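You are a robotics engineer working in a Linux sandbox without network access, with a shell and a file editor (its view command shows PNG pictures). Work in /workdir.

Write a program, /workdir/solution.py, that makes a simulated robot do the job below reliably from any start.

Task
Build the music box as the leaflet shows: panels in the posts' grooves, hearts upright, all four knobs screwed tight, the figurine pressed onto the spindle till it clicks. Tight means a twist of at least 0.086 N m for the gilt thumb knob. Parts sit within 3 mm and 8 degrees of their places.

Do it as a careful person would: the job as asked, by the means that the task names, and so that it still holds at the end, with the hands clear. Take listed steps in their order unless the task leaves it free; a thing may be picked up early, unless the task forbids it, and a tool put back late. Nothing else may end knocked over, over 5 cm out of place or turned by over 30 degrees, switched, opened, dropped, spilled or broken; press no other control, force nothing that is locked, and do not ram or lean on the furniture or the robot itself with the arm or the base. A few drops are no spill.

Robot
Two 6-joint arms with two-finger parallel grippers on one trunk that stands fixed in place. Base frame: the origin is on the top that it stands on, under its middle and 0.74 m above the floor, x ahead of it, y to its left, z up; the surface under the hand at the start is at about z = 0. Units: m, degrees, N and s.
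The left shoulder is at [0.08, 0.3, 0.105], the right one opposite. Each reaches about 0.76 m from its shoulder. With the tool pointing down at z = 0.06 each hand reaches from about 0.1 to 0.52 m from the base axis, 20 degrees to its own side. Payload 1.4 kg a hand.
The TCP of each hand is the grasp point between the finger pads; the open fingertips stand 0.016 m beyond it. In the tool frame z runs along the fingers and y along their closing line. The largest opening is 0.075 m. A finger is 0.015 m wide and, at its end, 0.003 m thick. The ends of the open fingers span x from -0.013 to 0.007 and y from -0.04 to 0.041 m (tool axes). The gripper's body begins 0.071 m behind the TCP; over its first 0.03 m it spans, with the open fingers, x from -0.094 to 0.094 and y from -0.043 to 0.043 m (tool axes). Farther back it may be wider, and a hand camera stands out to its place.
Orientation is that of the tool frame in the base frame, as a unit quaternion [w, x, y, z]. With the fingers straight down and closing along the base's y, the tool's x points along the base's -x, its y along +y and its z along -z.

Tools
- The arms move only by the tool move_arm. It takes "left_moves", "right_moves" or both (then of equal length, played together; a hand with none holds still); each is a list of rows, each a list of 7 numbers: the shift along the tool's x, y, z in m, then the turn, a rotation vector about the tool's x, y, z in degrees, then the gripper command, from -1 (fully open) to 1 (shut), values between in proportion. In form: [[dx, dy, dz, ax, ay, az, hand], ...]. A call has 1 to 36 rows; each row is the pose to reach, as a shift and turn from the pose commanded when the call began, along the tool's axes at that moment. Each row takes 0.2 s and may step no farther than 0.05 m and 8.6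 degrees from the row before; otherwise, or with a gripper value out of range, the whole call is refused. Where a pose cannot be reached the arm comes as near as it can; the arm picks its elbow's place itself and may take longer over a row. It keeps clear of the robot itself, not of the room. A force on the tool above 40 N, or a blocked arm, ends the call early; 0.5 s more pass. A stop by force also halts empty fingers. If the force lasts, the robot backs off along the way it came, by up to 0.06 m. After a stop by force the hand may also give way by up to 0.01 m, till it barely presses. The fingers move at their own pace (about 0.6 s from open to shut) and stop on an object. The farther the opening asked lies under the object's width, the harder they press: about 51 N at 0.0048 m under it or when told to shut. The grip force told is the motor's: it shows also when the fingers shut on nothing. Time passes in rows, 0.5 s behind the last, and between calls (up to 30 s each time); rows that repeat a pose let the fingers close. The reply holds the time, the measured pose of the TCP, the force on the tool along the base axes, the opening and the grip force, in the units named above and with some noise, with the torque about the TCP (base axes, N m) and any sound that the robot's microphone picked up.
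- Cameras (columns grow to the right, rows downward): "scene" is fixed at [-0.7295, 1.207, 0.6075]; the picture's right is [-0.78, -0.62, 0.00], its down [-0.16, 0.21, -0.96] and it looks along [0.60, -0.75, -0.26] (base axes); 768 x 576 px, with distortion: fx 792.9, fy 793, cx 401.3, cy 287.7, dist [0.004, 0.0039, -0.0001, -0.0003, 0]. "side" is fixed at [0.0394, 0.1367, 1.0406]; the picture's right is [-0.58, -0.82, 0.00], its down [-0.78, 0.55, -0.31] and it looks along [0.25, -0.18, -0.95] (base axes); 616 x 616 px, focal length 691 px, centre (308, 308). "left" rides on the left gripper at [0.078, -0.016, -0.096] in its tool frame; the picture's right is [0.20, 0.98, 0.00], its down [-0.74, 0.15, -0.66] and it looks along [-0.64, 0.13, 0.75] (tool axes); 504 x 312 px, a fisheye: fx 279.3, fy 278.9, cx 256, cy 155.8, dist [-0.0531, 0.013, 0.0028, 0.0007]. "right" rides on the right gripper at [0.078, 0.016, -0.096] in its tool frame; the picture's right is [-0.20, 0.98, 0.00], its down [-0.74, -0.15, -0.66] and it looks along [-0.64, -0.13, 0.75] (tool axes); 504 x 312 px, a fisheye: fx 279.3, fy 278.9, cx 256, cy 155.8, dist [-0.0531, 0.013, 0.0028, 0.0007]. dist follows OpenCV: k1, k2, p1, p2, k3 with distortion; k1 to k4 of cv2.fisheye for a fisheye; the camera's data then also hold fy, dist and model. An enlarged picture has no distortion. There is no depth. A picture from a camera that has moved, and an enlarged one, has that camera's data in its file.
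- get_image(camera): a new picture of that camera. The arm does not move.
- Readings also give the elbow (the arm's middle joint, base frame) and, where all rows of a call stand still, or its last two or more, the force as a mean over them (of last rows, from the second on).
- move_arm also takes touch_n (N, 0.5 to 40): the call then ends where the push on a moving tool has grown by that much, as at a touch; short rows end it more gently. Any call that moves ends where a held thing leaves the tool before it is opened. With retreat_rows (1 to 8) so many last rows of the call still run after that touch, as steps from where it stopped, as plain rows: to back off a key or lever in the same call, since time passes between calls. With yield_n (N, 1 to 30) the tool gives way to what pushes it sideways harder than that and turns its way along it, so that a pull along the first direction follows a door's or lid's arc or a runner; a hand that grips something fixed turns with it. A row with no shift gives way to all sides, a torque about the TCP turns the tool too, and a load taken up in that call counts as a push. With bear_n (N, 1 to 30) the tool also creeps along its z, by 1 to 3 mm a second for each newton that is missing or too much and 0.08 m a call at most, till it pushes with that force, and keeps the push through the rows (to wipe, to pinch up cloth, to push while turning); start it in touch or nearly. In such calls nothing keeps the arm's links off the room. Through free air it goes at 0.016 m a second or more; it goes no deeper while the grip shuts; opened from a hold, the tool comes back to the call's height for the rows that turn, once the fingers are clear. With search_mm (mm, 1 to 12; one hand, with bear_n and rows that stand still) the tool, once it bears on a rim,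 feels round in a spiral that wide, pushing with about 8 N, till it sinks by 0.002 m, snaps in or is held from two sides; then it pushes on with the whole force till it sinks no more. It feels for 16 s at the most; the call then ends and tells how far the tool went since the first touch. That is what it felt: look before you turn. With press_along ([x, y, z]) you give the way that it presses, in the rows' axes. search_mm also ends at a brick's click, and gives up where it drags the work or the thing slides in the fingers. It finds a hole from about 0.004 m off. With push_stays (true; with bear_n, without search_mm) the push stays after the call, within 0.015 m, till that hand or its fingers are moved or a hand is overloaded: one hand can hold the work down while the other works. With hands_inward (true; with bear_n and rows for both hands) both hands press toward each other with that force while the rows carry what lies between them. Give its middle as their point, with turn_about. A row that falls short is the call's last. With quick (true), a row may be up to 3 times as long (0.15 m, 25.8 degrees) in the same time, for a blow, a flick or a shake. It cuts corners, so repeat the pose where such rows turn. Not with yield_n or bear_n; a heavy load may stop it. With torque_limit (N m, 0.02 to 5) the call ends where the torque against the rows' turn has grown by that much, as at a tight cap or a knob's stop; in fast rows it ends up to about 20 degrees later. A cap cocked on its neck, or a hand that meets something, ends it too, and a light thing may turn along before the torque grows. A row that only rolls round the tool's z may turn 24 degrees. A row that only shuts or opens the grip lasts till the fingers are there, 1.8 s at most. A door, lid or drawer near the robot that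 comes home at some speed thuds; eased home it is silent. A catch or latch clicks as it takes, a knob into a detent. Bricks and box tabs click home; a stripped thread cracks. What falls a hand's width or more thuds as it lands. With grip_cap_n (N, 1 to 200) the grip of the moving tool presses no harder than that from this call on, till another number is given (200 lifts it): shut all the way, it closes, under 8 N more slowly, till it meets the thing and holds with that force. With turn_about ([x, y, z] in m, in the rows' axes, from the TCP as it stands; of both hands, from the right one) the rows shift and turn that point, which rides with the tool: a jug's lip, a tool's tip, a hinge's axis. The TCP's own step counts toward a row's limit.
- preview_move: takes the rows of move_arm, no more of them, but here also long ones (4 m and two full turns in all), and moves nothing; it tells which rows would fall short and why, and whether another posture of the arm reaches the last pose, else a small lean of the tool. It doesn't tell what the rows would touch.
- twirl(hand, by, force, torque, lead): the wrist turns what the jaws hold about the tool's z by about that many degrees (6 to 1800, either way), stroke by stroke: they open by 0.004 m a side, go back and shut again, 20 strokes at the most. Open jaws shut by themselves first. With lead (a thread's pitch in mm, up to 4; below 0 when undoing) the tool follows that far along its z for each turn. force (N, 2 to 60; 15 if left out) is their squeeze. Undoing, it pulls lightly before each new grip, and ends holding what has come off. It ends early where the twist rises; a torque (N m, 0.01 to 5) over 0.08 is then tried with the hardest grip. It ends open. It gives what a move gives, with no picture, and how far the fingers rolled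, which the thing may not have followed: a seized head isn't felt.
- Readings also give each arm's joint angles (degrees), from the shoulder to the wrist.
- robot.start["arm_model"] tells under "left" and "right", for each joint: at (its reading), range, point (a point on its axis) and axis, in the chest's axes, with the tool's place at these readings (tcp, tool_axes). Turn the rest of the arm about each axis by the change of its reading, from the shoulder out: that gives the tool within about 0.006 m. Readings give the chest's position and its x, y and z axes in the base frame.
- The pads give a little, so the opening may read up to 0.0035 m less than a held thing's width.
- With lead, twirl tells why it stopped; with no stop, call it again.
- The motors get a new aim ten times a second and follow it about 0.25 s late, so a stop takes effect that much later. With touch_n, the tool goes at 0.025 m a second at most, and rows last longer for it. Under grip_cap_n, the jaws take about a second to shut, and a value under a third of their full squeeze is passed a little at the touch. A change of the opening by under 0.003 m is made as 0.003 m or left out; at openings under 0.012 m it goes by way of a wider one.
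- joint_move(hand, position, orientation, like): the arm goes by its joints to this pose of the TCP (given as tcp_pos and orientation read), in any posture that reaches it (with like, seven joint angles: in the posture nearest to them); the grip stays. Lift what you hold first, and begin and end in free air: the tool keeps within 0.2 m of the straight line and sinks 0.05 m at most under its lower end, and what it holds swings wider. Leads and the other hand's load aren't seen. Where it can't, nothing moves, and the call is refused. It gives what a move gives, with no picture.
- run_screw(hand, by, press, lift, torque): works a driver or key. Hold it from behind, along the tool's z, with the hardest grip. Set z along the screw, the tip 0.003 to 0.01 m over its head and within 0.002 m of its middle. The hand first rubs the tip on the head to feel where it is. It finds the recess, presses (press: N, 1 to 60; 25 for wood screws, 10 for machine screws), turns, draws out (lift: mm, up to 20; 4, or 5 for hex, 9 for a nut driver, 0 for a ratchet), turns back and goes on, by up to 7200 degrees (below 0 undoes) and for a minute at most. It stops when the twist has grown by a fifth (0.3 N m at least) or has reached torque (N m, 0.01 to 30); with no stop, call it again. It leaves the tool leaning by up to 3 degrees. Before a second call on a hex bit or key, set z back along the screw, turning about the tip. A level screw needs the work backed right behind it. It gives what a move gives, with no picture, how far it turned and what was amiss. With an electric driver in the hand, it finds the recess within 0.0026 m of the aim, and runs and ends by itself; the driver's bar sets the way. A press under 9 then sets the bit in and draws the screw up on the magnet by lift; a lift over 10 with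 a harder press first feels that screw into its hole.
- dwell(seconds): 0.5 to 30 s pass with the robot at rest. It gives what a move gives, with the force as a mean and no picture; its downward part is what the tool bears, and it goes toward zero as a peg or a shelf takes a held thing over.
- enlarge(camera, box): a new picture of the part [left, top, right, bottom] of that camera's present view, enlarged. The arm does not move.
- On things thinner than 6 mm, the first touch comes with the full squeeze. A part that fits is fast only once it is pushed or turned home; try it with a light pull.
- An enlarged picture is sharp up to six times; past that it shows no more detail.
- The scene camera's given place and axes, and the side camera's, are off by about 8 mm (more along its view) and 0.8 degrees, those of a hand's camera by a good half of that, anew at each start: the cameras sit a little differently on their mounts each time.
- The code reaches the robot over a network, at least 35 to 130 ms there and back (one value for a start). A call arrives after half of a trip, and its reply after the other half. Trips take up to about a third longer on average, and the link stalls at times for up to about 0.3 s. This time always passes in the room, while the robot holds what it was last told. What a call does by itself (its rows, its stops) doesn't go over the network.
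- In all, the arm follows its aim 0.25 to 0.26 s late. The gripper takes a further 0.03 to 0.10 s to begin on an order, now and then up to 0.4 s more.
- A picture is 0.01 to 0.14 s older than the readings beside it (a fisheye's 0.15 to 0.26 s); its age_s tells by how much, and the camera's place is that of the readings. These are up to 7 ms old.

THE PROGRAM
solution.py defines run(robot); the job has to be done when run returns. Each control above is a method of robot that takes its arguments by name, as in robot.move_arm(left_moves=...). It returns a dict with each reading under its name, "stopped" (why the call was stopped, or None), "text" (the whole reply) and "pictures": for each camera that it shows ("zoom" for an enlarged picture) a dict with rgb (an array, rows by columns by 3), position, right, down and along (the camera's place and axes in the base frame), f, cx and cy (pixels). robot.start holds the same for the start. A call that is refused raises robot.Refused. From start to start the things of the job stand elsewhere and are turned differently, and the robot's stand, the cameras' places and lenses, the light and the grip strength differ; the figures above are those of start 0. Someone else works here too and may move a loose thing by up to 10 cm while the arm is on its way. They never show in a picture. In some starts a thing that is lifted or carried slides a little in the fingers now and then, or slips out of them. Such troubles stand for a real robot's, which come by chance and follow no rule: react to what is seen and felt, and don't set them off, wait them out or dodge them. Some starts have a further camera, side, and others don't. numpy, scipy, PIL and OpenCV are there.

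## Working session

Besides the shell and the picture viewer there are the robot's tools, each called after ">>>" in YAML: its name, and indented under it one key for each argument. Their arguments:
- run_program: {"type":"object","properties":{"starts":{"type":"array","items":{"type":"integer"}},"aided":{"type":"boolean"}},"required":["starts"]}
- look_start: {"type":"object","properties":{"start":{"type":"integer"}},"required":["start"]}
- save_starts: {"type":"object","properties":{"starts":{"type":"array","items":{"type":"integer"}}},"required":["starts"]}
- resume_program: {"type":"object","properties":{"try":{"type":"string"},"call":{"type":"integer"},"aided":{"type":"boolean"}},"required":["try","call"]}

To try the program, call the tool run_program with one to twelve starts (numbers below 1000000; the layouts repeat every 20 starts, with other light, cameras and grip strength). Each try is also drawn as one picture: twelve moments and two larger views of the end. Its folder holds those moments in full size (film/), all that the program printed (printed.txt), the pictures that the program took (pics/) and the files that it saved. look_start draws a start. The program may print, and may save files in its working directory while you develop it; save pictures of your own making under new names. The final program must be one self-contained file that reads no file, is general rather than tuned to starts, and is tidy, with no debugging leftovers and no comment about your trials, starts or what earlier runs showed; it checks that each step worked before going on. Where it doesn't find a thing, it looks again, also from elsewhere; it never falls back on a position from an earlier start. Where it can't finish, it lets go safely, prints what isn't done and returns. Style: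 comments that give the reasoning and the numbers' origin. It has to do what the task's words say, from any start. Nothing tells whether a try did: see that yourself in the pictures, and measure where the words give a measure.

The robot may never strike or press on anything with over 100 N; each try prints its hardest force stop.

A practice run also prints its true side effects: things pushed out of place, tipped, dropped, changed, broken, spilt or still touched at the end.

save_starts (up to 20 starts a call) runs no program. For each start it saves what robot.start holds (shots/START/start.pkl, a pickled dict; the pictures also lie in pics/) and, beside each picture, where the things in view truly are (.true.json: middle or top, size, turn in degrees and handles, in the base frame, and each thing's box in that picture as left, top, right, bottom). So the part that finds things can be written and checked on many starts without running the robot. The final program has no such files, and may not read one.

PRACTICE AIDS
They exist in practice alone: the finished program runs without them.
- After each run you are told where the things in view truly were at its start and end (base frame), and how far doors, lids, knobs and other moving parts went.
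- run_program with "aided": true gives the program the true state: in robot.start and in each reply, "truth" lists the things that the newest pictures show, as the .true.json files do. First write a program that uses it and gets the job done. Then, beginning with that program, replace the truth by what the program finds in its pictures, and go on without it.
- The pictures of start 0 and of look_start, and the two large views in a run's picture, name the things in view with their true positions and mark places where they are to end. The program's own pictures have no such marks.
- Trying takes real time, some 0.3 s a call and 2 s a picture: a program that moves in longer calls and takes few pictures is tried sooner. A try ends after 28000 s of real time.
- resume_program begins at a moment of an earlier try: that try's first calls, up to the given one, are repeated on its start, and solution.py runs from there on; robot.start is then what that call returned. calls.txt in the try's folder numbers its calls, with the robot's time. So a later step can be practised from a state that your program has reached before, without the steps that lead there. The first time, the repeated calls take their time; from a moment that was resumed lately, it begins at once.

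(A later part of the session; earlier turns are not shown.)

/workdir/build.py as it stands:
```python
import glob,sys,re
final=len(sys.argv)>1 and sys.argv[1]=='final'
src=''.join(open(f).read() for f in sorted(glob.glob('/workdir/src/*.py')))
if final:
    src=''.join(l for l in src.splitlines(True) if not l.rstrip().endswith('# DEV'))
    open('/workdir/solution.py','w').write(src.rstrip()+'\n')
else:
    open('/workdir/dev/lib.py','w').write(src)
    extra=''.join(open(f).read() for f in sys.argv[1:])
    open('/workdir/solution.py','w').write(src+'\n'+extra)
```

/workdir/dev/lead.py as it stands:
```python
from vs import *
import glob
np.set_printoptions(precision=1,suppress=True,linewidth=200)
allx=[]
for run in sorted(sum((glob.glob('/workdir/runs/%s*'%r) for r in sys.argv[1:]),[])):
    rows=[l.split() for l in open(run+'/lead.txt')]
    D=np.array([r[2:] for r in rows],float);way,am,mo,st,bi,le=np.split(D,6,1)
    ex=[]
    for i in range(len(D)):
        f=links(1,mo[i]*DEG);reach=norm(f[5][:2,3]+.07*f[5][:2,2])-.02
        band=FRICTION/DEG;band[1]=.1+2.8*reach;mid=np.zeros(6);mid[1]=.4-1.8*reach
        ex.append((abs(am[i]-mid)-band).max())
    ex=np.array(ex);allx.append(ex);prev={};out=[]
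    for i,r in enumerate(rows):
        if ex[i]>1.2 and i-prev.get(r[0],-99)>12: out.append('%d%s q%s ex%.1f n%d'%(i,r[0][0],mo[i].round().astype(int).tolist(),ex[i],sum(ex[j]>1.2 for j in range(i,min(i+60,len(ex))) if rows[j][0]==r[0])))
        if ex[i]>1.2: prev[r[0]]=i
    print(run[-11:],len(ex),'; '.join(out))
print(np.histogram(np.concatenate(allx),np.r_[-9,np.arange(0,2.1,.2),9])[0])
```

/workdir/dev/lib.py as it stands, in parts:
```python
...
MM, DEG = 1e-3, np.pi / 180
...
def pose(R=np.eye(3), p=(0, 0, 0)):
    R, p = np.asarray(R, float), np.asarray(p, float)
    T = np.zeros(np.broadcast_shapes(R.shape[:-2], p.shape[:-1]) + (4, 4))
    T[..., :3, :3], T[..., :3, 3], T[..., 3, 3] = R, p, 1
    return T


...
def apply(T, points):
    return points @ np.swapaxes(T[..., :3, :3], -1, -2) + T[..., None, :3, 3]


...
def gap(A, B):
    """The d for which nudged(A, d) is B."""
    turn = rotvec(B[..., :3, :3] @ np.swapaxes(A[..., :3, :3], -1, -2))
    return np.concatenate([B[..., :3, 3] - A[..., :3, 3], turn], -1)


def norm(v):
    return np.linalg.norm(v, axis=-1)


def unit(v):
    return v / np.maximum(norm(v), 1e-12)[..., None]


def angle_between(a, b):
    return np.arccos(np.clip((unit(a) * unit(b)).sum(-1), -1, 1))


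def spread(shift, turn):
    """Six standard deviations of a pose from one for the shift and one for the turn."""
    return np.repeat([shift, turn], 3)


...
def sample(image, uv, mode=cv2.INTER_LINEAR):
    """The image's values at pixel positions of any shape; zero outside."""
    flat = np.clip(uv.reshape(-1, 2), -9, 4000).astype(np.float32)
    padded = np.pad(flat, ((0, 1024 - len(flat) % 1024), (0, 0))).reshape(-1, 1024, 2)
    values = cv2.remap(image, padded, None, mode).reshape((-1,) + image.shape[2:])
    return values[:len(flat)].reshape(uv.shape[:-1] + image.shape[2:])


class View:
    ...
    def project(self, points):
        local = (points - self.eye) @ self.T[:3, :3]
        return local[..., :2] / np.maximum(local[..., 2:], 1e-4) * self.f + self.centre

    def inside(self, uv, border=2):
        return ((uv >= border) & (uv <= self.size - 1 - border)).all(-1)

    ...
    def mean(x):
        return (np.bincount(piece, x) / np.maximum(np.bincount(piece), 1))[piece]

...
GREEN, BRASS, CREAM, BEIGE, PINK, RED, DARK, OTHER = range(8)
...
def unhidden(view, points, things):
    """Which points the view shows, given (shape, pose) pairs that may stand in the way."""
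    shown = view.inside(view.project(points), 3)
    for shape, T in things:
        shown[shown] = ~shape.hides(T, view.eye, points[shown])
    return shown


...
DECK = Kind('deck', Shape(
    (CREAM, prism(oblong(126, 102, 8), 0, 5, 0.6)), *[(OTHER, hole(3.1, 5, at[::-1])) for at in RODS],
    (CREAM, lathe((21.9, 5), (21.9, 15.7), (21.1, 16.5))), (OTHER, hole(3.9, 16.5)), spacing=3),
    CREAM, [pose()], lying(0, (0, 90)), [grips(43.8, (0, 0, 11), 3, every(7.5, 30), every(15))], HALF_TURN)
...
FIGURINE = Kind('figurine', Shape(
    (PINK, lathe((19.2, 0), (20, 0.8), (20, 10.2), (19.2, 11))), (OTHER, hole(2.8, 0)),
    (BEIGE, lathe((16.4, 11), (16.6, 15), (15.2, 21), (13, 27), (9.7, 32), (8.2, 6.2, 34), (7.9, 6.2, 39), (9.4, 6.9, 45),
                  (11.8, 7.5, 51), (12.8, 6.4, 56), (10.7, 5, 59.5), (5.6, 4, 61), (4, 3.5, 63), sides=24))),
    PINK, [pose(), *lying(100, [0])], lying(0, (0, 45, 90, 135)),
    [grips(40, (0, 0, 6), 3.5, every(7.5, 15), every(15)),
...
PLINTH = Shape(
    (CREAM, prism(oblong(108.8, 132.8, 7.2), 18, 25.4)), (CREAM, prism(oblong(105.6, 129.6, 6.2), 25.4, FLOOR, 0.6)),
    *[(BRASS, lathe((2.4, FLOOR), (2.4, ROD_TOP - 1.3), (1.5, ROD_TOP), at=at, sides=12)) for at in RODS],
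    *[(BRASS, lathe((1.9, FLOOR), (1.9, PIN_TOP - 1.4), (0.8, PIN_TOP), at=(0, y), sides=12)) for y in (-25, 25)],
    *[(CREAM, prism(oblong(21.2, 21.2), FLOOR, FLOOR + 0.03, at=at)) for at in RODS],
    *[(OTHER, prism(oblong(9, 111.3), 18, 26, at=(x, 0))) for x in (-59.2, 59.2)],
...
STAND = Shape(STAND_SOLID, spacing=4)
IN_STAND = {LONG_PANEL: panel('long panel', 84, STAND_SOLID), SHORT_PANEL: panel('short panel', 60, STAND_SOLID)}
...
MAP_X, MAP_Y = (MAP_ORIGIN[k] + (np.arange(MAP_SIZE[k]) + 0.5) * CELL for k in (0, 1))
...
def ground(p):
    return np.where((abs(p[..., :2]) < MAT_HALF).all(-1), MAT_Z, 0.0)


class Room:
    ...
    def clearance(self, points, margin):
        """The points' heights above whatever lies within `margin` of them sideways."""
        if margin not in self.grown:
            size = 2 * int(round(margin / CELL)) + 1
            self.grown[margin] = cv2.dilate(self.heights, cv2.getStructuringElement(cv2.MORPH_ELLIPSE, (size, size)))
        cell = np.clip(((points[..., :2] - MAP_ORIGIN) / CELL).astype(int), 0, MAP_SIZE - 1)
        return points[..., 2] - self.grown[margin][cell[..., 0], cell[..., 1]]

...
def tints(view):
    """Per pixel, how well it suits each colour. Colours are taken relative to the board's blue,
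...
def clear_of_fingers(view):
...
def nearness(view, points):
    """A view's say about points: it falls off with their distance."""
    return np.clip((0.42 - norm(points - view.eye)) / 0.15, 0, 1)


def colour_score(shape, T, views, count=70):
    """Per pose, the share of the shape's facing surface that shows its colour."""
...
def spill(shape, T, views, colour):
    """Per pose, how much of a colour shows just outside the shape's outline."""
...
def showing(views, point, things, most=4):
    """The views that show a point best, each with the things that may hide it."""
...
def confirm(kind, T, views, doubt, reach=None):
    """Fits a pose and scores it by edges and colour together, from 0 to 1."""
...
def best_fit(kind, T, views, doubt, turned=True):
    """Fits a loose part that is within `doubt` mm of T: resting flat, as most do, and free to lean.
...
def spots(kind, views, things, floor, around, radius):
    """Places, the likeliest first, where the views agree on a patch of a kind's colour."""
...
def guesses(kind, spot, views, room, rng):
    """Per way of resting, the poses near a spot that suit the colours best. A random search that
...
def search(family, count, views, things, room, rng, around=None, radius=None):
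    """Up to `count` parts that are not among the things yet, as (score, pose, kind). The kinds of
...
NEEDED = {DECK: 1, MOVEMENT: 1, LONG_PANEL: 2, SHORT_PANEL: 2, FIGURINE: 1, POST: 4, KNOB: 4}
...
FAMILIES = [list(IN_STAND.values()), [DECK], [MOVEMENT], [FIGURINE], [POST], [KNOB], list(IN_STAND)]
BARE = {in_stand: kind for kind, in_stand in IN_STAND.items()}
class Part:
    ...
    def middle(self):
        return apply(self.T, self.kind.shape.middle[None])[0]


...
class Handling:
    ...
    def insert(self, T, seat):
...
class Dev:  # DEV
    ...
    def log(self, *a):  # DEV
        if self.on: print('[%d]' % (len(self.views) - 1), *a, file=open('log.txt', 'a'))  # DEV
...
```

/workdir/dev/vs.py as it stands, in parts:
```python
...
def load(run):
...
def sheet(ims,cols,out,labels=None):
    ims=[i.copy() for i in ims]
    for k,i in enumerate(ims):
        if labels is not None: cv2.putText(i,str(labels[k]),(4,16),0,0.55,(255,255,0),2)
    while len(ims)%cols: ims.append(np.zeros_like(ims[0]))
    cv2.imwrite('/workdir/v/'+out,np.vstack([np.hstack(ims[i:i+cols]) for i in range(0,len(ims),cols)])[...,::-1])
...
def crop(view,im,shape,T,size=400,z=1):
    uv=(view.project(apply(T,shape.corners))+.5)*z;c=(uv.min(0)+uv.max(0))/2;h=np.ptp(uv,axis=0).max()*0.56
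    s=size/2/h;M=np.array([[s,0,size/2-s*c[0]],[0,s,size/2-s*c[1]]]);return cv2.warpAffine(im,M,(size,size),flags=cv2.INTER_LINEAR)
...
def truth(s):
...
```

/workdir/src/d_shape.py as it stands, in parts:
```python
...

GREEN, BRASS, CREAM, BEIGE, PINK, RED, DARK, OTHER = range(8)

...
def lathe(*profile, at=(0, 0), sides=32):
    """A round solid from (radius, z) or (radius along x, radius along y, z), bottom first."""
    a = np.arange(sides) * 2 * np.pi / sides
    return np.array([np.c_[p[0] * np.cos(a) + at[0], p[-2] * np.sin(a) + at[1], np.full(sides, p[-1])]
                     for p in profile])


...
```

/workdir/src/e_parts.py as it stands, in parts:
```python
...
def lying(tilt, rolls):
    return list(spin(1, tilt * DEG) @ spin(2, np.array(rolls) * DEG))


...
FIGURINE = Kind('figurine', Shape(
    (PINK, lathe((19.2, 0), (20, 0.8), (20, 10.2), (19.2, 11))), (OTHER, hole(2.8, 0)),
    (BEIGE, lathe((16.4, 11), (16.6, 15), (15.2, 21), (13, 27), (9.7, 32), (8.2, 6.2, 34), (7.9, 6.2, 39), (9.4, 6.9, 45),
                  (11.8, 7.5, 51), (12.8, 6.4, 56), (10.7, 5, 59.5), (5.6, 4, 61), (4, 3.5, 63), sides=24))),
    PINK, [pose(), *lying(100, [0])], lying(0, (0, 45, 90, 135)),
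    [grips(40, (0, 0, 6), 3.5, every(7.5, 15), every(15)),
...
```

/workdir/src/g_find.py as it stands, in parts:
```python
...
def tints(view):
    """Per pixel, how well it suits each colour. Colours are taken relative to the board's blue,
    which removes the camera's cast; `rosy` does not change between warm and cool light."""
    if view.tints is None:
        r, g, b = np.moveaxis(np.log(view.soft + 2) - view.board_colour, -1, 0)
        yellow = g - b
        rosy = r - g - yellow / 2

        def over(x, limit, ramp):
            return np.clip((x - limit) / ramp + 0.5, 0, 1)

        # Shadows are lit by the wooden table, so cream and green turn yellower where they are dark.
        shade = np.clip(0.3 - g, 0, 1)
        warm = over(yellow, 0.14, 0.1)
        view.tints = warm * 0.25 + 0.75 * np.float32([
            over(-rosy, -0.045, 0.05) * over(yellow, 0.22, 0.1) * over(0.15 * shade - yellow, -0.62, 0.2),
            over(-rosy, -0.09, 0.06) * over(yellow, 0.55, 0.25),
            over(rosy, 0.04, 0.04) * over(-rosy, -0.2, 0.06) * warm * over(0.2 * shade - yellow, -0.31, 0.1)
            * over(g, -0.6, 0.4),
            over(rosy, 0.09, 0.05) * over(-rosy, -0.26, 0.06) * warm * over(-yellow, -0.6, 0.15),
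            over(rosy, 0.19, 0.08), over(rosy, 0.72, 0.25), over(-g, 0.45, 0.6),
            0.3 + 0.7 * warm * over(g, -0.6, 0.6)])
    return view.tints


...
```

```bash
cd /workdir/dev; cat vs.py; python3 lead.py 032 030; grep -n "found\|closely" ../runs/032_start37/log.txt | head -30; grep -n "found\|closely" ../runs/032_start27/log.txt | head -30
```

```text
import pickle,glob,sys,numpy as np,cv2
sys.path.insert(0,'/workdir');sys.path.insert(0,'/workdir/dev')
from lib import *
def load(run):
    d='/workdir/runs/'+run if not run.startswith('/') else run
    vs=pickle.load(open(d+'/views.pkl','rb'));fs=sorted(glob.glob(d+'/pics/*_zoom.png'),key=lambda f:int(f.split('/')[-1].split('_')[0]))[-len(vs):]
    class L:
        meta=vs;files=fs
        def __len__(s): return len(vs)
        def __getitem__(s,k):
            m=vs[k];v=View(dict(rgb=cv2.imread(fs[k])[...,::-1],f=m['f'],cx=m['cx'],cy=m['cy']),m['T']);v.tool=m['tool'];v.board_colour=m.get('board',v.board_colour);v.width=m['width'];v.m=m;v.carried=[];v.n=k;v.name=m['hand'];v.information=np.eye(6) if m['located'] else None;return v
    return L()
def sheet(ims,cols,out,labels=None):
    ims=[i.copy() for i in ims]
    for k,i in enumerate(ims):
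        if labels is not None: cv2.putText(i,str(labels[k]),(4,16),0,0.55,(255,255,0),2)
    while len(ims)%cols: ims.append(np.zeros_like(ims[0]))
    cv2.imwrite('/workdir/v/'+out,np.vstack([np.hstack(ims[i:i+cols]) for i in range(0,len(ims),cols)])[...,::-1])
def draw(view,items,im=None,z=1,col=((255,255,0),(0,255,255))):
    im=cv2.resize(view.rgb,None,fx=z,fy=z,interpolation=cv2.INTER_CUBIC) if im is None else im
    for shape,T in items:
        to=apply(inv(T),view.eye[None])[0]-shape.edge
        l,r=(shape.left*to).sum(1)>0,(shape.right*to).sum(1)>0
        for m,c in ((l!=r,col[0]),(l&r&shape.sharp,col[1])):
            P=apply(T,shape.edge[m]);ok=unhidden(view,P,items)
            for a,b in zip(view.project(P[ok]-0.25*shape.run[m][ok]@T[:3,:3].T),view.project(P[ok]+0.25*shape.run[m][ok]@T[:3,:3].T)):
                cv2.line(im,tuple(np.int32(((a+.5)*z-.5)*16)),tuple(np.int32(((b+.5)*z-.5)*16)),c,1,cv2.LINE_AA,4)
    return im
def objective(shape,T,views,sig):
    s=n=0
    for v,o in views:
        Tv=T(v) if callable(T) else T;sh=shape(v) if callable(shape) else shape
        P,w,ac,pl,st,sc=edge_matches(v,sh,Tv,o,3*sig)
        off=pl-(v.project(apply(Tv,P))*ac).sum(1,keepdims=True)
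        s+=w@np.log(0.15+(st*np.exp(-.5*(off/max(sig*sc,0.8))**2)).max(1));n+=w.sum()
    return s/n
def dims(make,d,T,views,doubt,steps=(1,0.5,0.25,0.1),fixed=()):
    d=dict(d)
    for st in steps:
        sig=max(st*0.7,0.25)*MM
        for rep in range(2):
            if doubt is not None: T,_,sc=fit(make(**d),T,views,np.diag(doubt**2),max(st*3,1)*MM)
            best=objective(make(**d),T,views,sig)
            for k in d:
                if k in fixed: continue
                for sg in (1,-1):
                    mv=False
                    while True:
                        e=dict(d);e[k]=round(e[k]+sg*st,2)
                        try:o=objective(make(**e),T,views,sig)
                        except Exception as x:break
                        if not o>best+1e-4:break
                        d,best,mv=e,o,True
                    if mv:break
    if doubt is not None:print('T',T[:3,3]/MM,rotvec(T[:3,:3])/DEG,'found %.2f'%sc)
    print(d,'%.3f'%best);return d,T
def crop(view,im,shape,T,size=400,z=1):
    uv=(view.project(apply(T,shape.corners))+.5)*z;c=(uv.min(0)+uv.max(0))/2;h=np.ptp(uv,axis=0).max()*0.56
    s=size/2/h;M=np.array([[s,0,size/2-s*c[0]],[0,s,size/2-s*c[1]]]);return cv2.warpAffine(im,M,(size,size),flags=cv2.INTER_LINEAR)
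def show(views,shape,T,out,cols=4,size=380):
    sheet([crop(v,draw(v,[(shape,T)]+list(o),z=2),shape,T,size,2) for v,o in views],cols,out,[v.n for v,o in views])
import json
KINDS={'musical movement':MOVEMENT,'grooved corner post':POST,'long striped panel':LONG_PANEL,'short striped panel':SHORT_PANEL,'music box deck':DECK,'gilt thumb knob':KNOB,'turntable figurine':FIGURINE}
def truth(s):
    best={}
    for f in glob.glob('/workdir/shots/%d/pics/*.true.json'%(s%20)):
        for x in json.load(open(f))['things']:
            if 'centre' in x: best[(x['name'],tuple(x['centre']))]=x
    pan=[x for x in best.values() if x['name']=='long striped panel']
    c=np.array([max(x['centre'][0] for x in pan)-0.075,pan[0]['centre'][1]-0.31,0])
    return [(KINDS[x['name']],np.array(x['centre'])-c,x['yaw'],x['tilt']) for x in best.values() if x['name'] in KINDS]
030_start36 385 27l q[92, 2, 144, 32, 137, -86] ex2.4 n38; 117l q[1, 5, 109, 63, 74, -88] ex2.0 n27; 211l q[44, 34, 57, 72, 74, -44] ex1.6 n2; 251l q[44, 34, 56, 72, 74, -44] ex1.6 n2; 272l q[44, 34, 57, 71, 74, -44] ex1.2 n1; 335l q[44, 33, 58, 71, 73, -44] ex1.3 n1
030_start45 288 3r q[34, 58, 21, 87, 96, 25] ex2.3 n1; 15l q[59, 20, 109, 61, 83, 53] ex1.3 n8; 77l q[5, 23, 88, 68, 68, -84] ex2.0 n36; 175l q[48, 34, 60, 76, 103, 47] ex1.6 n1; 185r q[68, 45, 53, 48, 76, -15] ex1.3 n2; 218r q[35, 4, 97, 66, 93, 12] ex1.4 n1
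030_start46 178 115r q[48, 17, 87, 60, 83, -23] ex2.6 n5; 143l q[44, 2, 108, 50, 98, 24] ex2.6 n7; 160l q[34, 22, 82, 63, 94, 22] ex1.8 n3
030_start50 168 118r q[37, 3, 99, 63, 95, 13] ex1.5 n7
032_start21 214 118r q[48, 20, 84, 64, 85, -22] ex1.3 n3; 132r q[41, 33, 65, 70, 85, -23] ex1.6 n2; 134l q[62, 48, 56, 59, 74, -35] ex1.6 n7; 154l q[43, 4, 106, 53, 102, 26] ex2.4 n6; 175l q[34, 26, 77, 68, 98, 26] ex1.6 n2
032_start27 133 52r q[45, 53, 39, 59, 62, -39] ex1.6 n7; 94r q[34, 3, 105, 58, 82, -23] ex2.0 n6
032_start32 217 145r q[47, 20, 84, 65, 84, -17] ex1.6 n7; 175r q[53, 28, 74, 57, 79, -20] ex1.4 n4; 195l q[36, 21, 82, 61, 96, 23] ex1.7 n3; 198r q[21, 13, 126, 60, 130, -43] ex1.4 n3
032_start37 255 22r q[62, -21, 142, 59, 88, 57] ex2.5 n34; 157r q[24, 3, 104, 61, 82, -22] ex1.4 n3; 205l q[36, 28, 108, 63, 48, 67] ex1.3 n2; 223l q[32, 28, 108, 68, 53, 57] ex1.3 n1
032_start38 220 0r q[67, 57, 27, 72, 110, 41] ex5.3 n3; 112r q[49, 18, 86, 62, 83, -23] ex2.5 n15; 134l q[43, 5, 94, 60, 85, -13] ex1.6 n4; 156r q[46, 54, 27, 87, 66, -67] ex4.0 n21; 185l q[36, 18, 86, 57, 95, 23] ex1.7 n3; 204r q[-21, -1, 136, 46, 45, 88] ex1.3 n2
032_start56 176 117r q[43, 9, 97, 58, 84, -22] ex2.3 n6; 161l q[25, 34, 79, 65, 74, -94] ex1.2 n1
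[199 569 607 327 130  67  58  40  32  45  33 127]
1:[15] found short panel 0.59 [-44.7 310.3  41.2]
2:[15] found long panel 0.63 [ 75.2 310.2  41.6]
3:[15] found long panel 0.66 [ 15.2 310.3  41.4]
4:[15] found short panel 0.62 [-104.8  310.3   41.5]
5:[15] found deck 0.66 [  91.1 -259.7   26. ]
6:[15] found movement 0.53 [  91.3 -111.6   53.2]
7:[15] found figurine 0.48 [ -35.9 -427.9   26.3]
8:[15] found post 0.59 [45.2 95.4 42.7]
9:[15] found post 0.57 [137.2 122.2  42.8]
10:[15] found post 0.72 [-210.1  -36.2   10. ]
11:[15] found post 0.59 [-108.8   29.2   42.7]
12:[15] found knob 0.65 [ -74.7 -204.6   27.9]
13:[15] found knob 0.61 [ -74.8 -259.6   27.8]
14:[15] found knob 0.63 [ -74.2 -314.1   28. ]
15:[15] found knob 0.61 [ -74.7 -150.    27.6]
404:[111] found figurine 0.56 [-74.3 143.2  31.9]
432:[121] found figurine 0.56 [ 33.5 176.2  31.6]
1:[15] found long panel 0.64 [ 75.2 310.3  41.4]
2:[15] found short panel 0.65 [-104.7  310.3   41.5]
3:[15] found short panel 0.64 [-44.7 310.3  41.5]
4:[15] found long panel 0.68 [ 15.1 310.3  41.6]
5:[15] found deck 0.62 [ 136.  -305.6   26.1]
6:[15] found movement 0.55 [143.1 173.2  53.4]
7:[15] found figurine 0.43 [ -39.3 -471.5   13.5]
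8:[19]   closely 0.42
9:[19] found post 0.60 [-50.8 209.4  42.9]
10:[19] found post 0.58 [-93.8 113.2  42.9]
11:[19] found post 0.57 [128.3  64.3  42.6]
12:[19] found post 0.56 [-124.7   23.4   42.7]
13:[19] found knob 0.48 [ -74.6 -314.7   27.5]
14:[19] found knob 0.56 [ -74.7 -259.7   27.4]
15:[19] found knob 0.55 [ -74.8 -204.6   27.7]
16:[19] found knob 0.46 [ -74.9 -149.8   27.7]
```

```bash
cd /workdir/dev; cat > f6.py <<'EOF'
from vs import *
import time
H=np.float32(ground(np.stack(np.meshgrid(MAP_X,MAP_Y,indexing='ij'),-1)))
ims=[];lab=[]
for run in sys.argv[1:]:
    rng=np.random.default_rng(0);s=int(run.split('start')[1]);V=load(run);views=[V[k] for k in range(16)]
    for h in ('left','right'):
        c=np.median([v.board_colour for v in views if v.name==h and v.blue.mean()>.15],0)
        for v in views:
            if v.name==h:v.board_colour=c
    import glob as G
    st=pickle.load(open(sorted(G.glob('/workdir/runs/%s/state*.pkl'%run),key=lambda f:int(f.split('state')[-1][:-4]))[0],'rb'))
    K={k.name:k for k in NEEDED}
    things=[(PLINTH,pose())]+[(K[p[0]].shape,p[1]) for p in st['parts'] if p[0] in('deck','movement','long panel','short panel')]+[(STAND,p[3]) for p in st['parts'] if p[3] is not None]
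    T=[p[1] for p in st['parts'] if p[0]=='figurine'][0]
    room=Room(H,things);t=time.time()
    q=apply(T,FIGURINE.shape.middle[None])[0]
    seen=showing(views,q,things)
    print(run,'at known pose',best_fit(FIGURINE,T,seen,2)[0],'colour',colour_score(FIGURINE.shape,T,[(v,[(FIGURINE.shape,T),*o]) for v,o in seen],200), [v.n for v,_ in seen])
    print(' spots',[int(norm(sp[:2]-q[:2])/MM) for sp in itertools.islice(spots(FIGURINE,views,things,room,None,None),26)])
    for v,o in seen:
        ims.append(crop(v,v.rgb,FIGURINE.shape,T,250));lab.append(v.n)
        P=apply(T,FIGURINE.shape.skin);ok=unhidden(v,P,[(FIGURINE.shape,T),*o])&(((v.eye-P)*(FIGURINE.shape.skin_normal@T[:3,:3].T)).sum(1)>0.03)
        for col in (PINK,BEIGE):
            m=ok&(FIGURINE.shape.skin_colour==col)
            if m.sum()>3:
                r,g,b=(np.log(sample(v.soft,v.project(P[m]))+2)-v.board_colour).T;y=g-b;ro=r-g-y/2
                print('   ',v.n,col,'yellow',np.percentile(y,[10,50,90]).round(2).tolist(),'rosy',np.percentile(ro,[10,50,90]).round(2).tolist(),'tint %.2f'%sample(tints(v)[col],v.project(P[m])).mean())
    for seed in range(3):
        r=search([FIGURINE],1,views,things,room,np.random.default_rng(seed))
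        print('  ',' '.join('%.2f@%d'%(sc,norm(apply(T,FIGURINE.shape.middle[None])[0]-q)/MM) for sc,T,_ in r),'%.0fs'%(time.time()-t),flush=True)
sheet(ims,4,'f6.png',lab)
EOF
python3 f6.py 032_start37 032_start27
```

```text
032_start37 at known pose 0.5603064049409391 colour 0.8860094801123307 [3, 2, 4, 6]
 spots [21, 936, 929, 710, 761, 164, 129, 908, 719, 879, 923, 76, 922, 951, 725, 603, 747, 773, 187, 852, 718, 723, 98, 928, 168, 11]
    3 4 yellow [0.12, 0.18, 0.19] rosy [0.32, 0.44, 0.46] tint 0.94
    3 3 yellow [0.28, 0.31, 0.37] rosy [0.14, 0.15, 0.23] tint 0.94
    2 4 yellow [0.13, 0.14, 0.2] rosy [0.37, 0.43, 0.45] tint 0.89
    2 3 yellow [0.26, 0.28, 0.33] rosy [0.13, 0.14, 0.2] tint 0.98
    4 4 yellow [0.1, 0.14, 0.29] rosy [0.31, 0.42, 0.45] tint 0.88
    4 3 yellow [0.32, 0.42, 0.64] rosy [0.13, 0.15, 0.18] tint 0.87
    6 4 yellow [0.09, 0.15, 0.17] rosy [0.36, 0.44, 0.45] tint 0.88
    6 3 yellow [0.28, 0.34, 0.5] rosy [0.14, 0.16, 0.23] tint 0.93
    20s
   0.56@0 21s
    39s
032_start27 at known pose 0.46160412559613545 colour 0.9452948195629335 [2, 4, 5]
 spots [24, 979, 22, 951, 967, 765, 952, 813, 108, 763, 961, 754, 805, 762, 791, 88, 975, 645, 133, 793, 959, 921, 153, 974, 131, 50]
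    2 4 yellow [0.17, 0.2, 0.27] rosy [0.36, 0.42, 0.44] tint 0.99
    2 3 yellow [0.26, 0.29, 0.37] rosy [0.13, 0.15, 0.17] tint 0.99
    4 4 yellow [0.37, 0.44, 0.46] rosy [0.35, 0.46, 0.48] tint 1.00
    4 3 yellow [0.32, 0.36, 0.4] rosy [0.14, 0.15, 0.21] tint 0.97
    5 4 yellow [0.15, 0.17, 0.23] rosy [0.32, 0.41, 0.43] tint 0.92
    5 3 yellow [0.22, 0.28, 0.4] rosy [0.13, 0.14, 0.23] tint 0.93
    19s
    37s
   0.44@4 56s
```

View /workdir/v/f6.png

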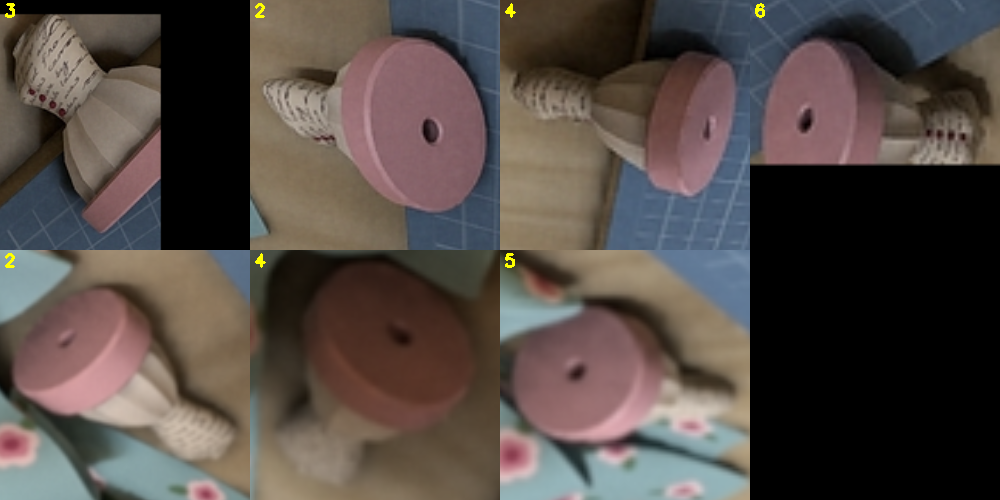

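```bash
cd /workdir/dev; cat > f7.py <<'EOF'
from vs import *
import time,glob as G
H=np.float32(ground(np.stack(np.meshgrid(MAP_X,MAP_Y,indexing='ij'),-1)))
def setup(run):
    V=load(run);views=[V[k] for k in range(16)]
    for h in ('left','right'):
        c=np.median([v.board_colour for v in views if v.name==h and v.blue.mean()>.15],0)
        for v in views:
            if v.name==h:v.board_colour=c
    st=pickle.load(open(sorted(G.glob('/workdir/runs/%s/state*.pkl'%run),key=lambda f:int(f.split('state')[-1][:-4]))[0],'rb'))
    K={k.name:k for k in NEEDED}
    things=[(PLINTH,pose())]+[(K[p[0]].shape,p[1]) for p in st['parts'] if p[0] in('deck','movement','long panel','short panel')]+[(STAND,p[3]) for p in st['parts'] if p[3] is not None]
    T=[p[1] for p in st['parts'] if p[0]=='figurine'][0]
    return views,things,Room(H,things),T
if __name__=='__main__':
  for run in sys.argv[1:]:
    views,things,room,T=setup(run);K=FIGURINE
    spot=next(spots(K,views,things,room,None,None));seen=showing(views,spot,things)
    bare=[(v,[]) for v,_ in seen[:3]]
    print(run,'true: colour %.2f spill %.2f'%(colour_score(K.shape,T,bare),spill(K.shape,T,bare,K.colour)),'axis',T[:3,2].round(2).tolist(),'base-spot',(T[:3,3]-spot)/MM,'clear %.1f'%(room.clearance(apply(T,K.shape.corners),0).min()/MM))
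    for seed in range(5):
        out=[]
        for g in guesses(K,spot,seen,room,np.random.default_rng(seed)):
            s,F=confirm(K,g,seen,np.diag(spread(3*MM,12*DEG)**2),0.2*K.shape.radius)
            out.append('%3d°%3dmm c%.2f s%.2f >%.2f'%(angle_between(g[:3,2],T[:3,2])/DEG,norm(g[:3,3]-T[:3,3])/MM,colour_score(K.shape,g,bare),spill(K.shape,g,bare,K.colour),s))
        print('  ',' | '.join(out))
EOF
python3 f7.py 032_start37 032_start27 032_start21
```

```text
032_start37 true: colour 0.69 spill 0.36 axis [0.24, -0.86, -0.46] base-spot [0.7 7.  7.8] clear -1.1
   117° 38mm c0.68 s0.37 >0.06 | 117° 38mm c0.68 s0.37 >0.06 |  17° 18mm c0.74 s0.35 >0.08 |  66° 26mm c0.75 s0.40 >0.08
   117° 38mm c0.67 s0.38 >0.07 | 117° 28mm c0.65 s0.42 >0.09 |  33° 27mm c0.72 s0.36 >0.07 |  17°  8mm c0.75 s0.43 >0.53
   117° 38mm c0.67 s0.38 >0.07 | 117° 32mm c0.66 s0.41 >0.07 |  20° 17mm c0.77 s0.42 >0.07 |  44° 10mm c0.79 s0.49 >0.10
   117° 39mm c0.66 s0.38 >0.09 | 117° 37mm c0.65 s0.40 >0.06 |  30° 25mm c0.73 s0.33 >0.07 |  17° 19mm c0.73 s0.35 >0.06
   117° 38mm c0.67 s0.39 >0.07 | 117° 32mm c0.65 s0.39 >0.07 |  36° 18mm c0.74 s0.39 >0.10 |  20° 20mm c0.71 s0.34 >0.07
032_start27 true: colour 0.76 spill 0.52 axis [0.96, -0.03, -0.28] base-spot [-5.7 -2.5  7.3] clear 0.2
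   106° 38mm c0.67 s0.39 >0.05 | 106° 37mm c0.66 s0.36 >0.05 |  43°  8mm c0.87 s0.53 >0.13 |  32° 12mm c0.82 s0.48 >0.09
   106° 38mm c0.66 s0.35 >0.05 | 106° 36mm c0.65 s0.34 >0.05 |  45°  6mm c0.88 s0.55 >0.14 |  45°  6mm c0.88 s0.55 >0.14
   106° 36mm c0.66 s0.35 >0.05 | 106° 38mm c0.66 s0.36 >0.05 |  48°  8mm c0.88 s0.54 >0.11 |  29°  8mm c0.84 s0.51 >0.12
   106° 37mm c0.67 s0.38 >0.05 | 106° 35mm c0.66 s0.37 >0.06 |  49°  6mm c0.88 s0.57 >0.11 |  49°  6mm c0.88 s0.57 >0.11
   106° 37mm c0.66 s0.36 >0.05 | 106° 37mm c0.67 s0.38 >0.05 |  44°  7mm c0.88 s0.53 >0.14 |  34°  9mm c0.83 s0.46 >0.09
032_start21 true: colour 0.79 spill 0.37 axis [0.97, 0.2, -0.17] base-spot [-0.8 -4.4  6.5] clear -0.4
    99° 29mm c0.65 s0.32 >0.11 |  99° 28mm c0.63 s0.30 >0.10 |   5°  3mm c0.79 s0.37 >0.62 |   4°  1mm c0.77 s0.36 >0.61
    99° 29mm c0.65 s0.32 >0.12 |  99° 27mm c0.63 s0.29 >0.08 |   6°  4mm c0.78 s0.33 >0.61 |   6°  4mm c0.78 s0.33 >0.61
    99° 29mm c0.66 s0.34 >0.11 |  99° 27mm c0.64 s0.30 >0.08 |   4°  1mm c0.80 s0.35 >0.62 |   2°  1mm c0.76 s0.34 >0.61
    99° 29mm c0.66 s0.35 >0.10 |  99° 29mm c0.64 s0.31 >0.12 |   9°  3mm c0.78 s0.34 >0.61 |   9°  3mm c0.78 s0.34 >0.61
    99° 29mm c0.66 s0.33 >0.11 |  99° 28mm c0.63 s0.29 >0.09 |   1°  1mm c0.79 s0.37 >0.62 |   1°  1mm c0.79 s0.37 >0.62
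```

```bash
cd /workdir/dev; cat > f8.py <<'EOF'
from f7 import *
runs=[r.split('/')[-1] for r in sorted(G.glob('/workdir/runs/02[67]_*')+G.glob('/workdir/runs/03[02]_*'))]
for run in runs:
    try: views,things,room,T=setup(run)
    except Exception as e: print(run,e);continue
    q=apply(T,FIGURINE.shape.middle[None])[0];seen=showing(views,q,things);acc={PINK:[],BEIGE:[],'t':[]}
    def ry(v,P):
        r,g,b=(np.log(sample(v.soft,v.project(P))+2)-v.board_colour).T;y=g-b;return np.c_[y,r-g-y/2,g]
    for v,o in seen:
        P=apply(T,FIGURINE.shape.skin);ok=unhidden(v,P,[(FIGURINE.shape,T),*o])&((unit(v.eye-P)*(FIGURINE.shape.skin_normal@T[:3,:3].T)).sum(1)>0.3)
        for col in (PINK,BEIGE): acc[col].append(ry(v,P[ok&(FIGURINE.shape.skin_colour==col)]))
    for v in views:
        P=np.array([(x,y,0) for x in np.arange(-.15,.15,.01) for y in (-.445,.445)]+[(-.19,y,0) for y in np.arange(-.2,.2,.01)]);ok=v.inside(v.project(P))&(sample(clear_of_fingers(v),v.project(P))>.9)&(nearness(v,P)>.5)
        acc['t'].append(ry(v,P[ok]))
    f=lambda a:' '.join('%s[%s]'%(n,' '.join('%.2f'%x for x in np.percentile(np.vstack(a)[:,k],[10,50,90]))) for k,n in enumerate('yr'))
    print(run[-7:],'base',f(acc[PINK]),'| body',f(acc[BEIGE]),'| table',f(acc['t']))
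EOF
python3 f8.py
```

```text
_start0 base y[0.14 0.18 0.31] r[0.27 0.39 0.44] | body y[0.19 0.26 0.39] r[0.08 0.14 0.17] | table y[0.36 0.43 0.56] r[0.10 0.13 0.15]
_start1 base y[0.16 0.19 0.24] r[0.31 0.44 0.46] | body y[0.25 0.28 0.32] r[0.13 0.15 0.18] | table y[0.37 0.43 0.53] r[0.11 0.13 0.15]
start24 base y[0.12 0.17 0.25] r[0.36 0.44 0.46] | body y[0.22 0.25 0.31] r[0.12 0.15 0.23] | table y[0.34 0.41 0.49] r[0.11 0.13 0.15]
start25 base y[0.14 0.18 0.22] r[0.36 0.43 0.44] | body y[0.24 0.30 0.39] r[0.12 0.14 0.16] | table y[0.37 0.43 0.54] r[0.10 0.12 0.14]
start26 base y[0.16 0.20 0.25] r[0.34 0.43 0.45] | body y[0.24 0.28 0.32] r[0.13 0.15 0.18] | table y[0.36 0.41 0.53] r[0.11 0.13 0.15]
start30 base y[0.16 0.19 0.33] r[0.29 0.40 0.43] | body y[0.24 0.27 0.31] r[0.12 0.14 0.16] | table y[0.33 0.40 0.53] r[0.11 0.14 0.16]
start36 base y[0.15 0.18 0.26] r[0.38 0.43 0.46] | body y[0.22 0.26 0.33] r[0.12 0.14 0.16] | table y[0.35 0.41 0.50] r[0.11 0.12 0.14]
start45 base y[0.14 0.17 0.21] r[0.36 0.42 0.44] | body y[0.23 0.28 0.38] r[0.12 0.14 0.16] | table y[0.35 0.42 0.54] r[0.10 0.12 0.14]
start46 base y[0.14 0.18 0.22] r[0.33 0.42 0.45] | body y[0.22 0.26 0.31] r[0.11 0.15 0.17] | table y[0.34 0.40 0.50] r[0.11 0.12 0.14]
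start50 base y[0.15 0.19 0.33] r[0.30 0.38 0.43] | body y[0.23 0.26 0.31] r[0.12 0.14 0.17] | table y[0.33 0.40 0.52] r[0.10 0.13 0.14]
start21 base y[0.16 0.25 0.42] r[0.38 0.44 0.48] | body y[0.24 0.28 0.34] r[0.14 0.15 0.19] | table y[0.35 0.42 0.60] r[0.11 0.13 0.16]
start27 base y[0.17 0.21 0.45] r[0.36 0.43 0.47] | body y[0.26 0.31 0.38] r[0.13 0.15 0.18] | table y[0.38 0.44 0.56] r[0.12 0.14 0.17]
start32 base y[0.16 0.23 0.35] r[0.36 0.42 0.46] | body y[0.23 0.26 0.31] r[0.13 0.15 0.19] | table y[0.35 0.42 0.54] r[0.12 0.13 0.16]
start37 base y[0.12 0.14 0.21] r[0.38 0.44 0.45] | body y[0.28 0.33 0.51] r[0.13 0.16 0.22] | table y[0.36 0.43 0.56] r[0.12 0.14 0.17]
start38 base y[0.16 0.19 0.35] r[0.22 0.39 0.43] | body y[0.25 0.29 0.33] r[0.13 0.14 0.17] | table y[0.33 0.43 0.62] r[0.12 0.13 0.16]
start56 base y[0.11 0.14 0.18] r[0.37 0.42 0.44] | body y[0.19 0.23 0.27] r[0.13 0.15 0.16] | table y[0.33 0.40 0.56] r[0.12 0.14 0.17]
```

```bash
cd /workdir; cat dev/both.sh; cat > dev/f9.py <<'EOF'
# whole finder on recorded surveys
from f7 import *
def survey(run):
    V=load(run);views=[V[k] for k in range(16)]
    for h in ('left','right'):
        c=np.median([v.board_colour for v in views if v.name==h and v.blue.mean()>.15],0)
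        for v in views:
            if v.name==h:v.board_colour=c
    return views
runs=[r.split('/')[-1] for r in sorted(G.glob('/workdir/runs/02[67]_*')+G.glob('/workdir/runs/03[0234]_*'))]
part=int(sys.argv[1]);seed=int(sys.argv[2]) if len(sys.argv)>2 else 1
for run in runs[part::2]:
    views=survey(run);s=int(run.split('start')[1]);tr=truth(s);things=[(PLINTH,pose())];parts=[];rng=np.random.default_rng(seed);t=time.time();out=[]
    for fam in FAMILIES[:-1]:
        n=sum(NEEDED[BARE.get(k,k)] for k in fam)
        r=search(fam,n,views,things,Room(H,things),rng);sc=[]
        for score,T,k in r:
            m=apply(T,BARE.get(k,k).shape.middle[None])[0];d=min([norm((m-p)[:2]) for kk,p,_,_ in tr if kk is BARE.get(k,k)]+[9])
            sc.append('%.2f%s'%(score,'' if d<6*MM else '@%d'%(d/MM)));things.append((k.shape,T))
        out.append(fam[0].name[:4]+' '+' '.join(sc)+' MISSING'*(n-len(r)))
    print(run[-7:],' | '.join(out),'%.0fs'%(time.time()-t),flush=True)
EOF
python3 - <<'EOF'
import sys;sys.path.insert(0,'dev');from ed import *
sub('d_shape.py',"GREEN, BRASS, CREAM, BEIGE, PINK, RED, DARK, OTHER = range(8)","GREEN, BRASS, CREAM, BEIGE, PINK, ROSE, RED, DARK, OTHER = range(9)")
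sub('e_parts.py',"(PINK, lathe((19.2, 0)","(ROSE, lathe((19.2, 0)")
sub('e_parts.py',"    PINK, [pose(), *lying(100, [0])]","    ROSE, [pose(), *lying(100, [0])]")
sub('g_find.py',"warm * over(-yellow, -0.6, 0.15),\n            over(rosy, 0.19, 0.08), over","warm * over(0.15 * shade - yellow, -0.36, 0.14),\n            over(rosy, 0.19, 0.08), over(rosy, 0.25, 0.1), over")
EOF
python3 build.py; cd dev; python3 f7.py 032_start37 032_start27 032_start21
```

```text
cd /workdir/dev; export OPENBLAS_NUM_THREADS=1
python3 $1 $2 > /tmp/a.txt 2>&1 & python3 $1 $3 > /tmp/b.txt 2>&1; wait; cat /tmp/a.txt /tmp/b.txt
032_start37 true: colour 0.64 spill 0.35 axis [0.24, -0.86, -0.46] base-spot [0.7 7.  7.8] clear -1.1
   117° 37mm c0.56 s0.35 >0.05 | 117° 24mm c0.47 s0.23 >0.05 |   7°  0mm c0.65 s0.38 >0.47 |   7°  0mm c0.65 s0.38 >0.47
   117° 37mm c0.56 s0.35 >0.06 | 117° 28mm c0.57 s0.40 >0.07 |   1°  3mm c0.61 s0.35 >0.50 |  23°  1mm c0.64 s0.43 >0.28
   117° 28mm c0.57 s0.40 >0.07 | 117° 35mm c0.55 s0.38 >0.05 |   9°  3mm c0.63 s0.35 >0.52 |  14°  3mm c0.65 s0.38 >0.46
   117° 28mm c0.57 s0.40 >0.07 | 117° 25mm c0.47 s0.23 >0.05 |  13°  1mm c0.63 s0.35 >0.43 |  17°  2mm c0.67 s0.45 >0.48
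   117° 38mm c0.54 s0.34 >0.05 | 117° 32mm c0.56 s0.39 >0.06 |  16°  2mm c0.65 s0.38 >0.39 |  17°  3mm c0.67 s0.45 >0.48
032_start27 true: colour 0.75 spill 0.49 axis [0.96, -0.03, -0.28] base-spot [-5.7  1.5  7.3] clear 0.2
   106° 26mm c0.63 s0.39 >0.08 | 106° 26mm c0.63 s0.39 >0.08 |   4°  4mm c0.73 s0.45 >0.43 |   4°  4mm c0.73 s0.45 >0.43
   106° 26mm c0.63 s0.39 >0.08 | 106° 26mm c0.63 s0.39 >0.08 |  14°  3mm c0.73 s0.44 >0.43 |  14°  3mm c0.73 s0.44 >0.43
   106° 28mm c0.64 s0.42 >0.08 | 106° 28mm c0.64 s0.42 >0.08 |   8°  3mm c0.71 s0.41 >0.43 |   9°  2mm c0.73 s0.45 >0.43
   106° 28mm c0.64 s0.41 >0.08 | 106° 28mm c0.64 s0.41 >0.08 |   7°  0mm c0.75 s0.45 >0.42 |   8°  5mm c0.72 s0.42 >0.43
   106° 26mm c0.62 s0.38 >0.08 | 106° 26mm c0.62 s0.38 >0.08 |   8°  1mm c0.75 s0.44 >0.43 |   8°  1mm c0.75 s0.44 >0.43
032_start21 true: colour 0.78 spill 0.37 axis [0.97, 0.2, -0.17] base-spot [-0.8 -4.4  6.5] clear -0.4
    99° 29mm c0.63 s0.33 >0.10 |  99° 28mm c0.60 s0.29 >0.07 |   1°  2mm c0.77 s0.35 >0.62 |   4°  2mm c0.73 s0.34 >0.61
    99° 29mm c0.63 s0.33 >0.10 |  99° 27mm c0.60 s0.29 >0.08 |   5°  1mm c0.79 s0.34 >0.61 |   5°  1mm c0.79 s0.34 >0.61
    99° 26mm c0.60 s0.28 >0.08 |  99° 29mm c0.62 s0.33 >0.11 |   7°  1mm c0.78 s0.37 >0.61 |   7°  1mm c0.78 s0.37 >0.61
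    99° 29mm c0.62 s0.32 >0.10 |  99° 26mm c0.60 s0.28 >0.08 |   7°  1mm c0.78 s0.35 >0.62 |   7°  1mm c0.78 s0.35 >0.62
    99° 29mm c0.62 s0.33 >0.10 |  99° 27mm c0.60 s0.28 >0.08 |  12°  2mm c0.77 s0.35 >0.61 |  12°  2mm c0.77 s0.35 >0.61
```

```bash
cd /workdir; sh dev/both.sh f9.py 0 1
```

```text
_start0 long 0.63 0.61 0.54 0.67 | deck 0.61 | move 0.41 | figu 0.53 | post 0.60 0.61 0.62 0.60 | knob 0.57 0.58 0.57 0.59 16s
start24 long 0.67 0.59 0.55 0.67 | deck 0.61 | move 0.45 | figu 0.48 | post 0.63 0.61 0.54 0.51 | knob 0.52 0.49 0.51 0.49 8s
start26 long 0.66 0.61 0.67 0.63 | deck 0.47 | move 0.53 | figu 0.62 | post 0.58 0.66 0.55 0.64 | knob 0.55 0.53 0.55 0.52 9s
start36 long 0.66 0.57 0.58 0.55 | deck 0.54 | move 0.44 | figu 0.55 | post 0.49 0.63 0.56 0.50 | knob 0.54 0.58 0.59 0.56 15s
start46 long 0.58 0.59 0.57 0.52 | deck 0.53 | move 0.46 | figu 0.61 | post 0.57 0.59 0.58 0.61 | knob 0.63 0.59 0.61 0.56 8s
start21 long 0.59 0.58 0.58 MISSING | deck 0.65 | move 0.48 | figu 0.60 | post 0.55 0.48 0.56 0.60 | knob 0.60 0.55 0.59 0.52 15s
start32 long 0.60 0.60 0.64 0.64 | deck 0.61 | move 0.50 | figu 0.61 | post 0.53 0.60 0.60 0.60 | knob 0.64 0.58 0.58 0.59 9s
start38 long 0.68 0.63 0.60 0.61 | deck 0.56 | move 0.51 | figu 0.51 | post 0.58 0.56 0.46 0.35 | knob 0.55 0.56 0.56 0.58 20s
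_start1 long 0.63 0.59 0.58 0.54 | deck 0.39 | move 0.52 | figu 0.49 | post 0.54 0.54 0.59 0.59 | knob 0.64 0.65 0.62 0.46 24s
start25 long 0.61 0.65 0.63 0.61 | deck 0.59 | move 0.51 | figu 0.61 | post 0.62 0.59 0.53 0.58 | knob 0.58 0.57 0.53 0.56 9s
start30 long 0.67 0.60 0.65 0.69 | deck 0.62 | move 0.54 | figu 0.46 | post 0.54 0.65 0.61 0.61 | knob 0.54 0.56 0.57 0.55 9s
start45 long 0.64 0.55 0.66 0.66 | deck  MISSING | move 0.51 | figu 0.56 | post 0.53 0.71 0.51 0.53 | knob 0.49 0.49 0.52 0.49 18s
start50 long 0.58 0.66 0.69 0.61 | deck 0.57 | move 0.53 | figu 0.47 | post 0.51 0.58 0.56 0.54 | knob 0.51 0.52 0.56 0.53 9s
start27 long 0.64 0.65 0.63 0.68 | deck 0.62 | move 0.55 | figu 0.45 | post 0.60 0.58 0.57 0.56 | knob 0.49 0.56 0.54 0.47 10s
start37 long 0.59 0.66 0.63 0.62 | deck 0.65 | move 0.53 | figu 0.53 | post 0.59 0.58 0.72 0.60 | knob 0.66 0.62 0.64 0.61 9s
start56 long 0.65 0.62 0.61 0.62 | deck 0.62 | move 0.43 | figu 0.59 | post 0.48 0.54 0.62 0.56 | knob 0.48 0.56 0.52 0.56 17s
```

```bash
cd /workdir/dev; cat > f10.py <<'EOF'
from f7 import *
ims=[];lab=[]
for run,K in (('030_start45',DECK),('026_start1',DECK),('032_start21',None)):
    views,things,room,_=setup(run)
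    st=pickle.load(open(sorted(G.glob('/workdir/runs/%s/state*.pkl'%run),key=lambda f:int(f.split('state')[-1][:-4]))[0],'rb'))
    Ks={k.name:k for k in NEEDED}
    items=[(DECK,p[1]) for p in st['parts'] if p[0]=='deck'] if K else [(IN_STAND[Ks[p[0]]],p[1]) for p in st['parts'] if 'panel' in p[0]]
    for K,T in items:
        things=[(PLINTH,pose())];room=Room(H,things);q=apply(T,K.shape.middle[None])[0];seen=showing(views,q,things)
        sp=list(itertools.islice(spots(K,views,things,room,None,None),26));d=[int(norm(s[:2]-q[:2])/MM) for s in sp]
        print(run,K.name,q/MM,'known %.2f'%best_fit(K,T,seen,2)[0],'colour %.2f'%colour_score(K.shape,T,seen),'spots',[(i,x) for i,x in enumerate(d) if x<70])
        for v,o in seen[:2 if K is not DECK else 4]: ims.append(crop(v,v.rgb,K.shape,T,250));lab.append(v.n)
        if min(d)<70:
          spot=sp[int(np.argmin(d))]
          for seed in range(3):
            print('   ',' | '.join('%3d°%3dmm c%.2f >%.2f'%(norm(gap(g,T)[3:])/DEG,norm(g[:3,3]-T[:3,3])/MM,colour_score(K.shape,g,seen),confirm(K,g,seen,np.diag(spread(3*MM,12*DEG)**2),0.2*K.shape.radius)[0]) for g in guesses(K,spot,showing(views,spot,things),room,np.random.default_rng(seed))))
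sheet(ims,4,'f6.png',lab)
EOF
python3 f10.py
```

```text
030_start45 deck [  86.3 -227.6   26.4] known 0.33 colour 0.48 spots [(3, 18), (23, 54)]
     48°  6mm c0.51 >0.07 | 111° 13mm c0.53 >0.07
     54°  5mm c0.49 >0.07 | 107° 16mm c0.54 >0.06
    113° 12mm c0.54 >0.07 |  59° 16mm c0.52 >0.03
026_start1 deck [  75.2 -351.7   26.2] known 0.40 colour 0.86 spots [(1, 25), (3, 49), (9, 59)]
      0°  4mm c0.90 >0.36 | 173°  5mm c0.86 >0.36
      1°  6mm c0.90 >0.36 |   1°  6mm c0.90 >0.36
      3°  7mm c0.89 >0.35 |  68° 19mm c0.86 >0.13
032_start21 long panel [ 15.3 310.4  41.3] known 0.59 colour 0.83 spots [(0, 2), (1, 56), (3, 63), (6, 9), (9, 60), (11, 65)]
      0°  2mm c0.86 >0.59 |   0°  2mm c0.86 >0.59
      0°  1mm c0.86 >0.59 |   0°  1mm c0.86 >0.59
      1°  2mm c0.86 >0.59 |   1°  2mm c0.86 >0.59
032_start21 long panel [ 75.2 310.4  41.4] known 0.56 colour 0.85 spots [(0, 59), (1, 3), (6, 67), (11, 7)]
      2°  3mm c0.86 >0.56 |   2°  3mm c0.86 >0.56
      1°  3mm c0.86 >0.56 |   1°  3mm c0.86 >0.56
      1°  3mm c0.86 >0.56 |   1°  3mm c0.86 >0.56
032_start21 short panel [-44.7 310.2  41.4] known 0.58 colour 0.87 spots [(0, 60), (2, 3), (6, 61), (7, 10)]
    178°  3mm c0.88 >0.37 |   1°  4mm c0.86 >0.58
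    178°  3mm c0.89 >0.37 |   1°  4mm c0.86 >0.58
      0°  5mm c0.86 >0.58 | 176°  5mm c0.88 >0.37
032_start21 short panel [-104.7  310.1   41.3] known 0.64 colour 0.89 spots [(2, 56), (7, 61)]
    178° 62mm c0.87 >0.62 |   1° 58mm c0.82 >0.61
    178° 62mm c0.88 >0.62 |   1° 58mm c0.82 >0.61
      1° 58mm c0.82 >0.61 | 176° 63mm c0.87 >0.62
```

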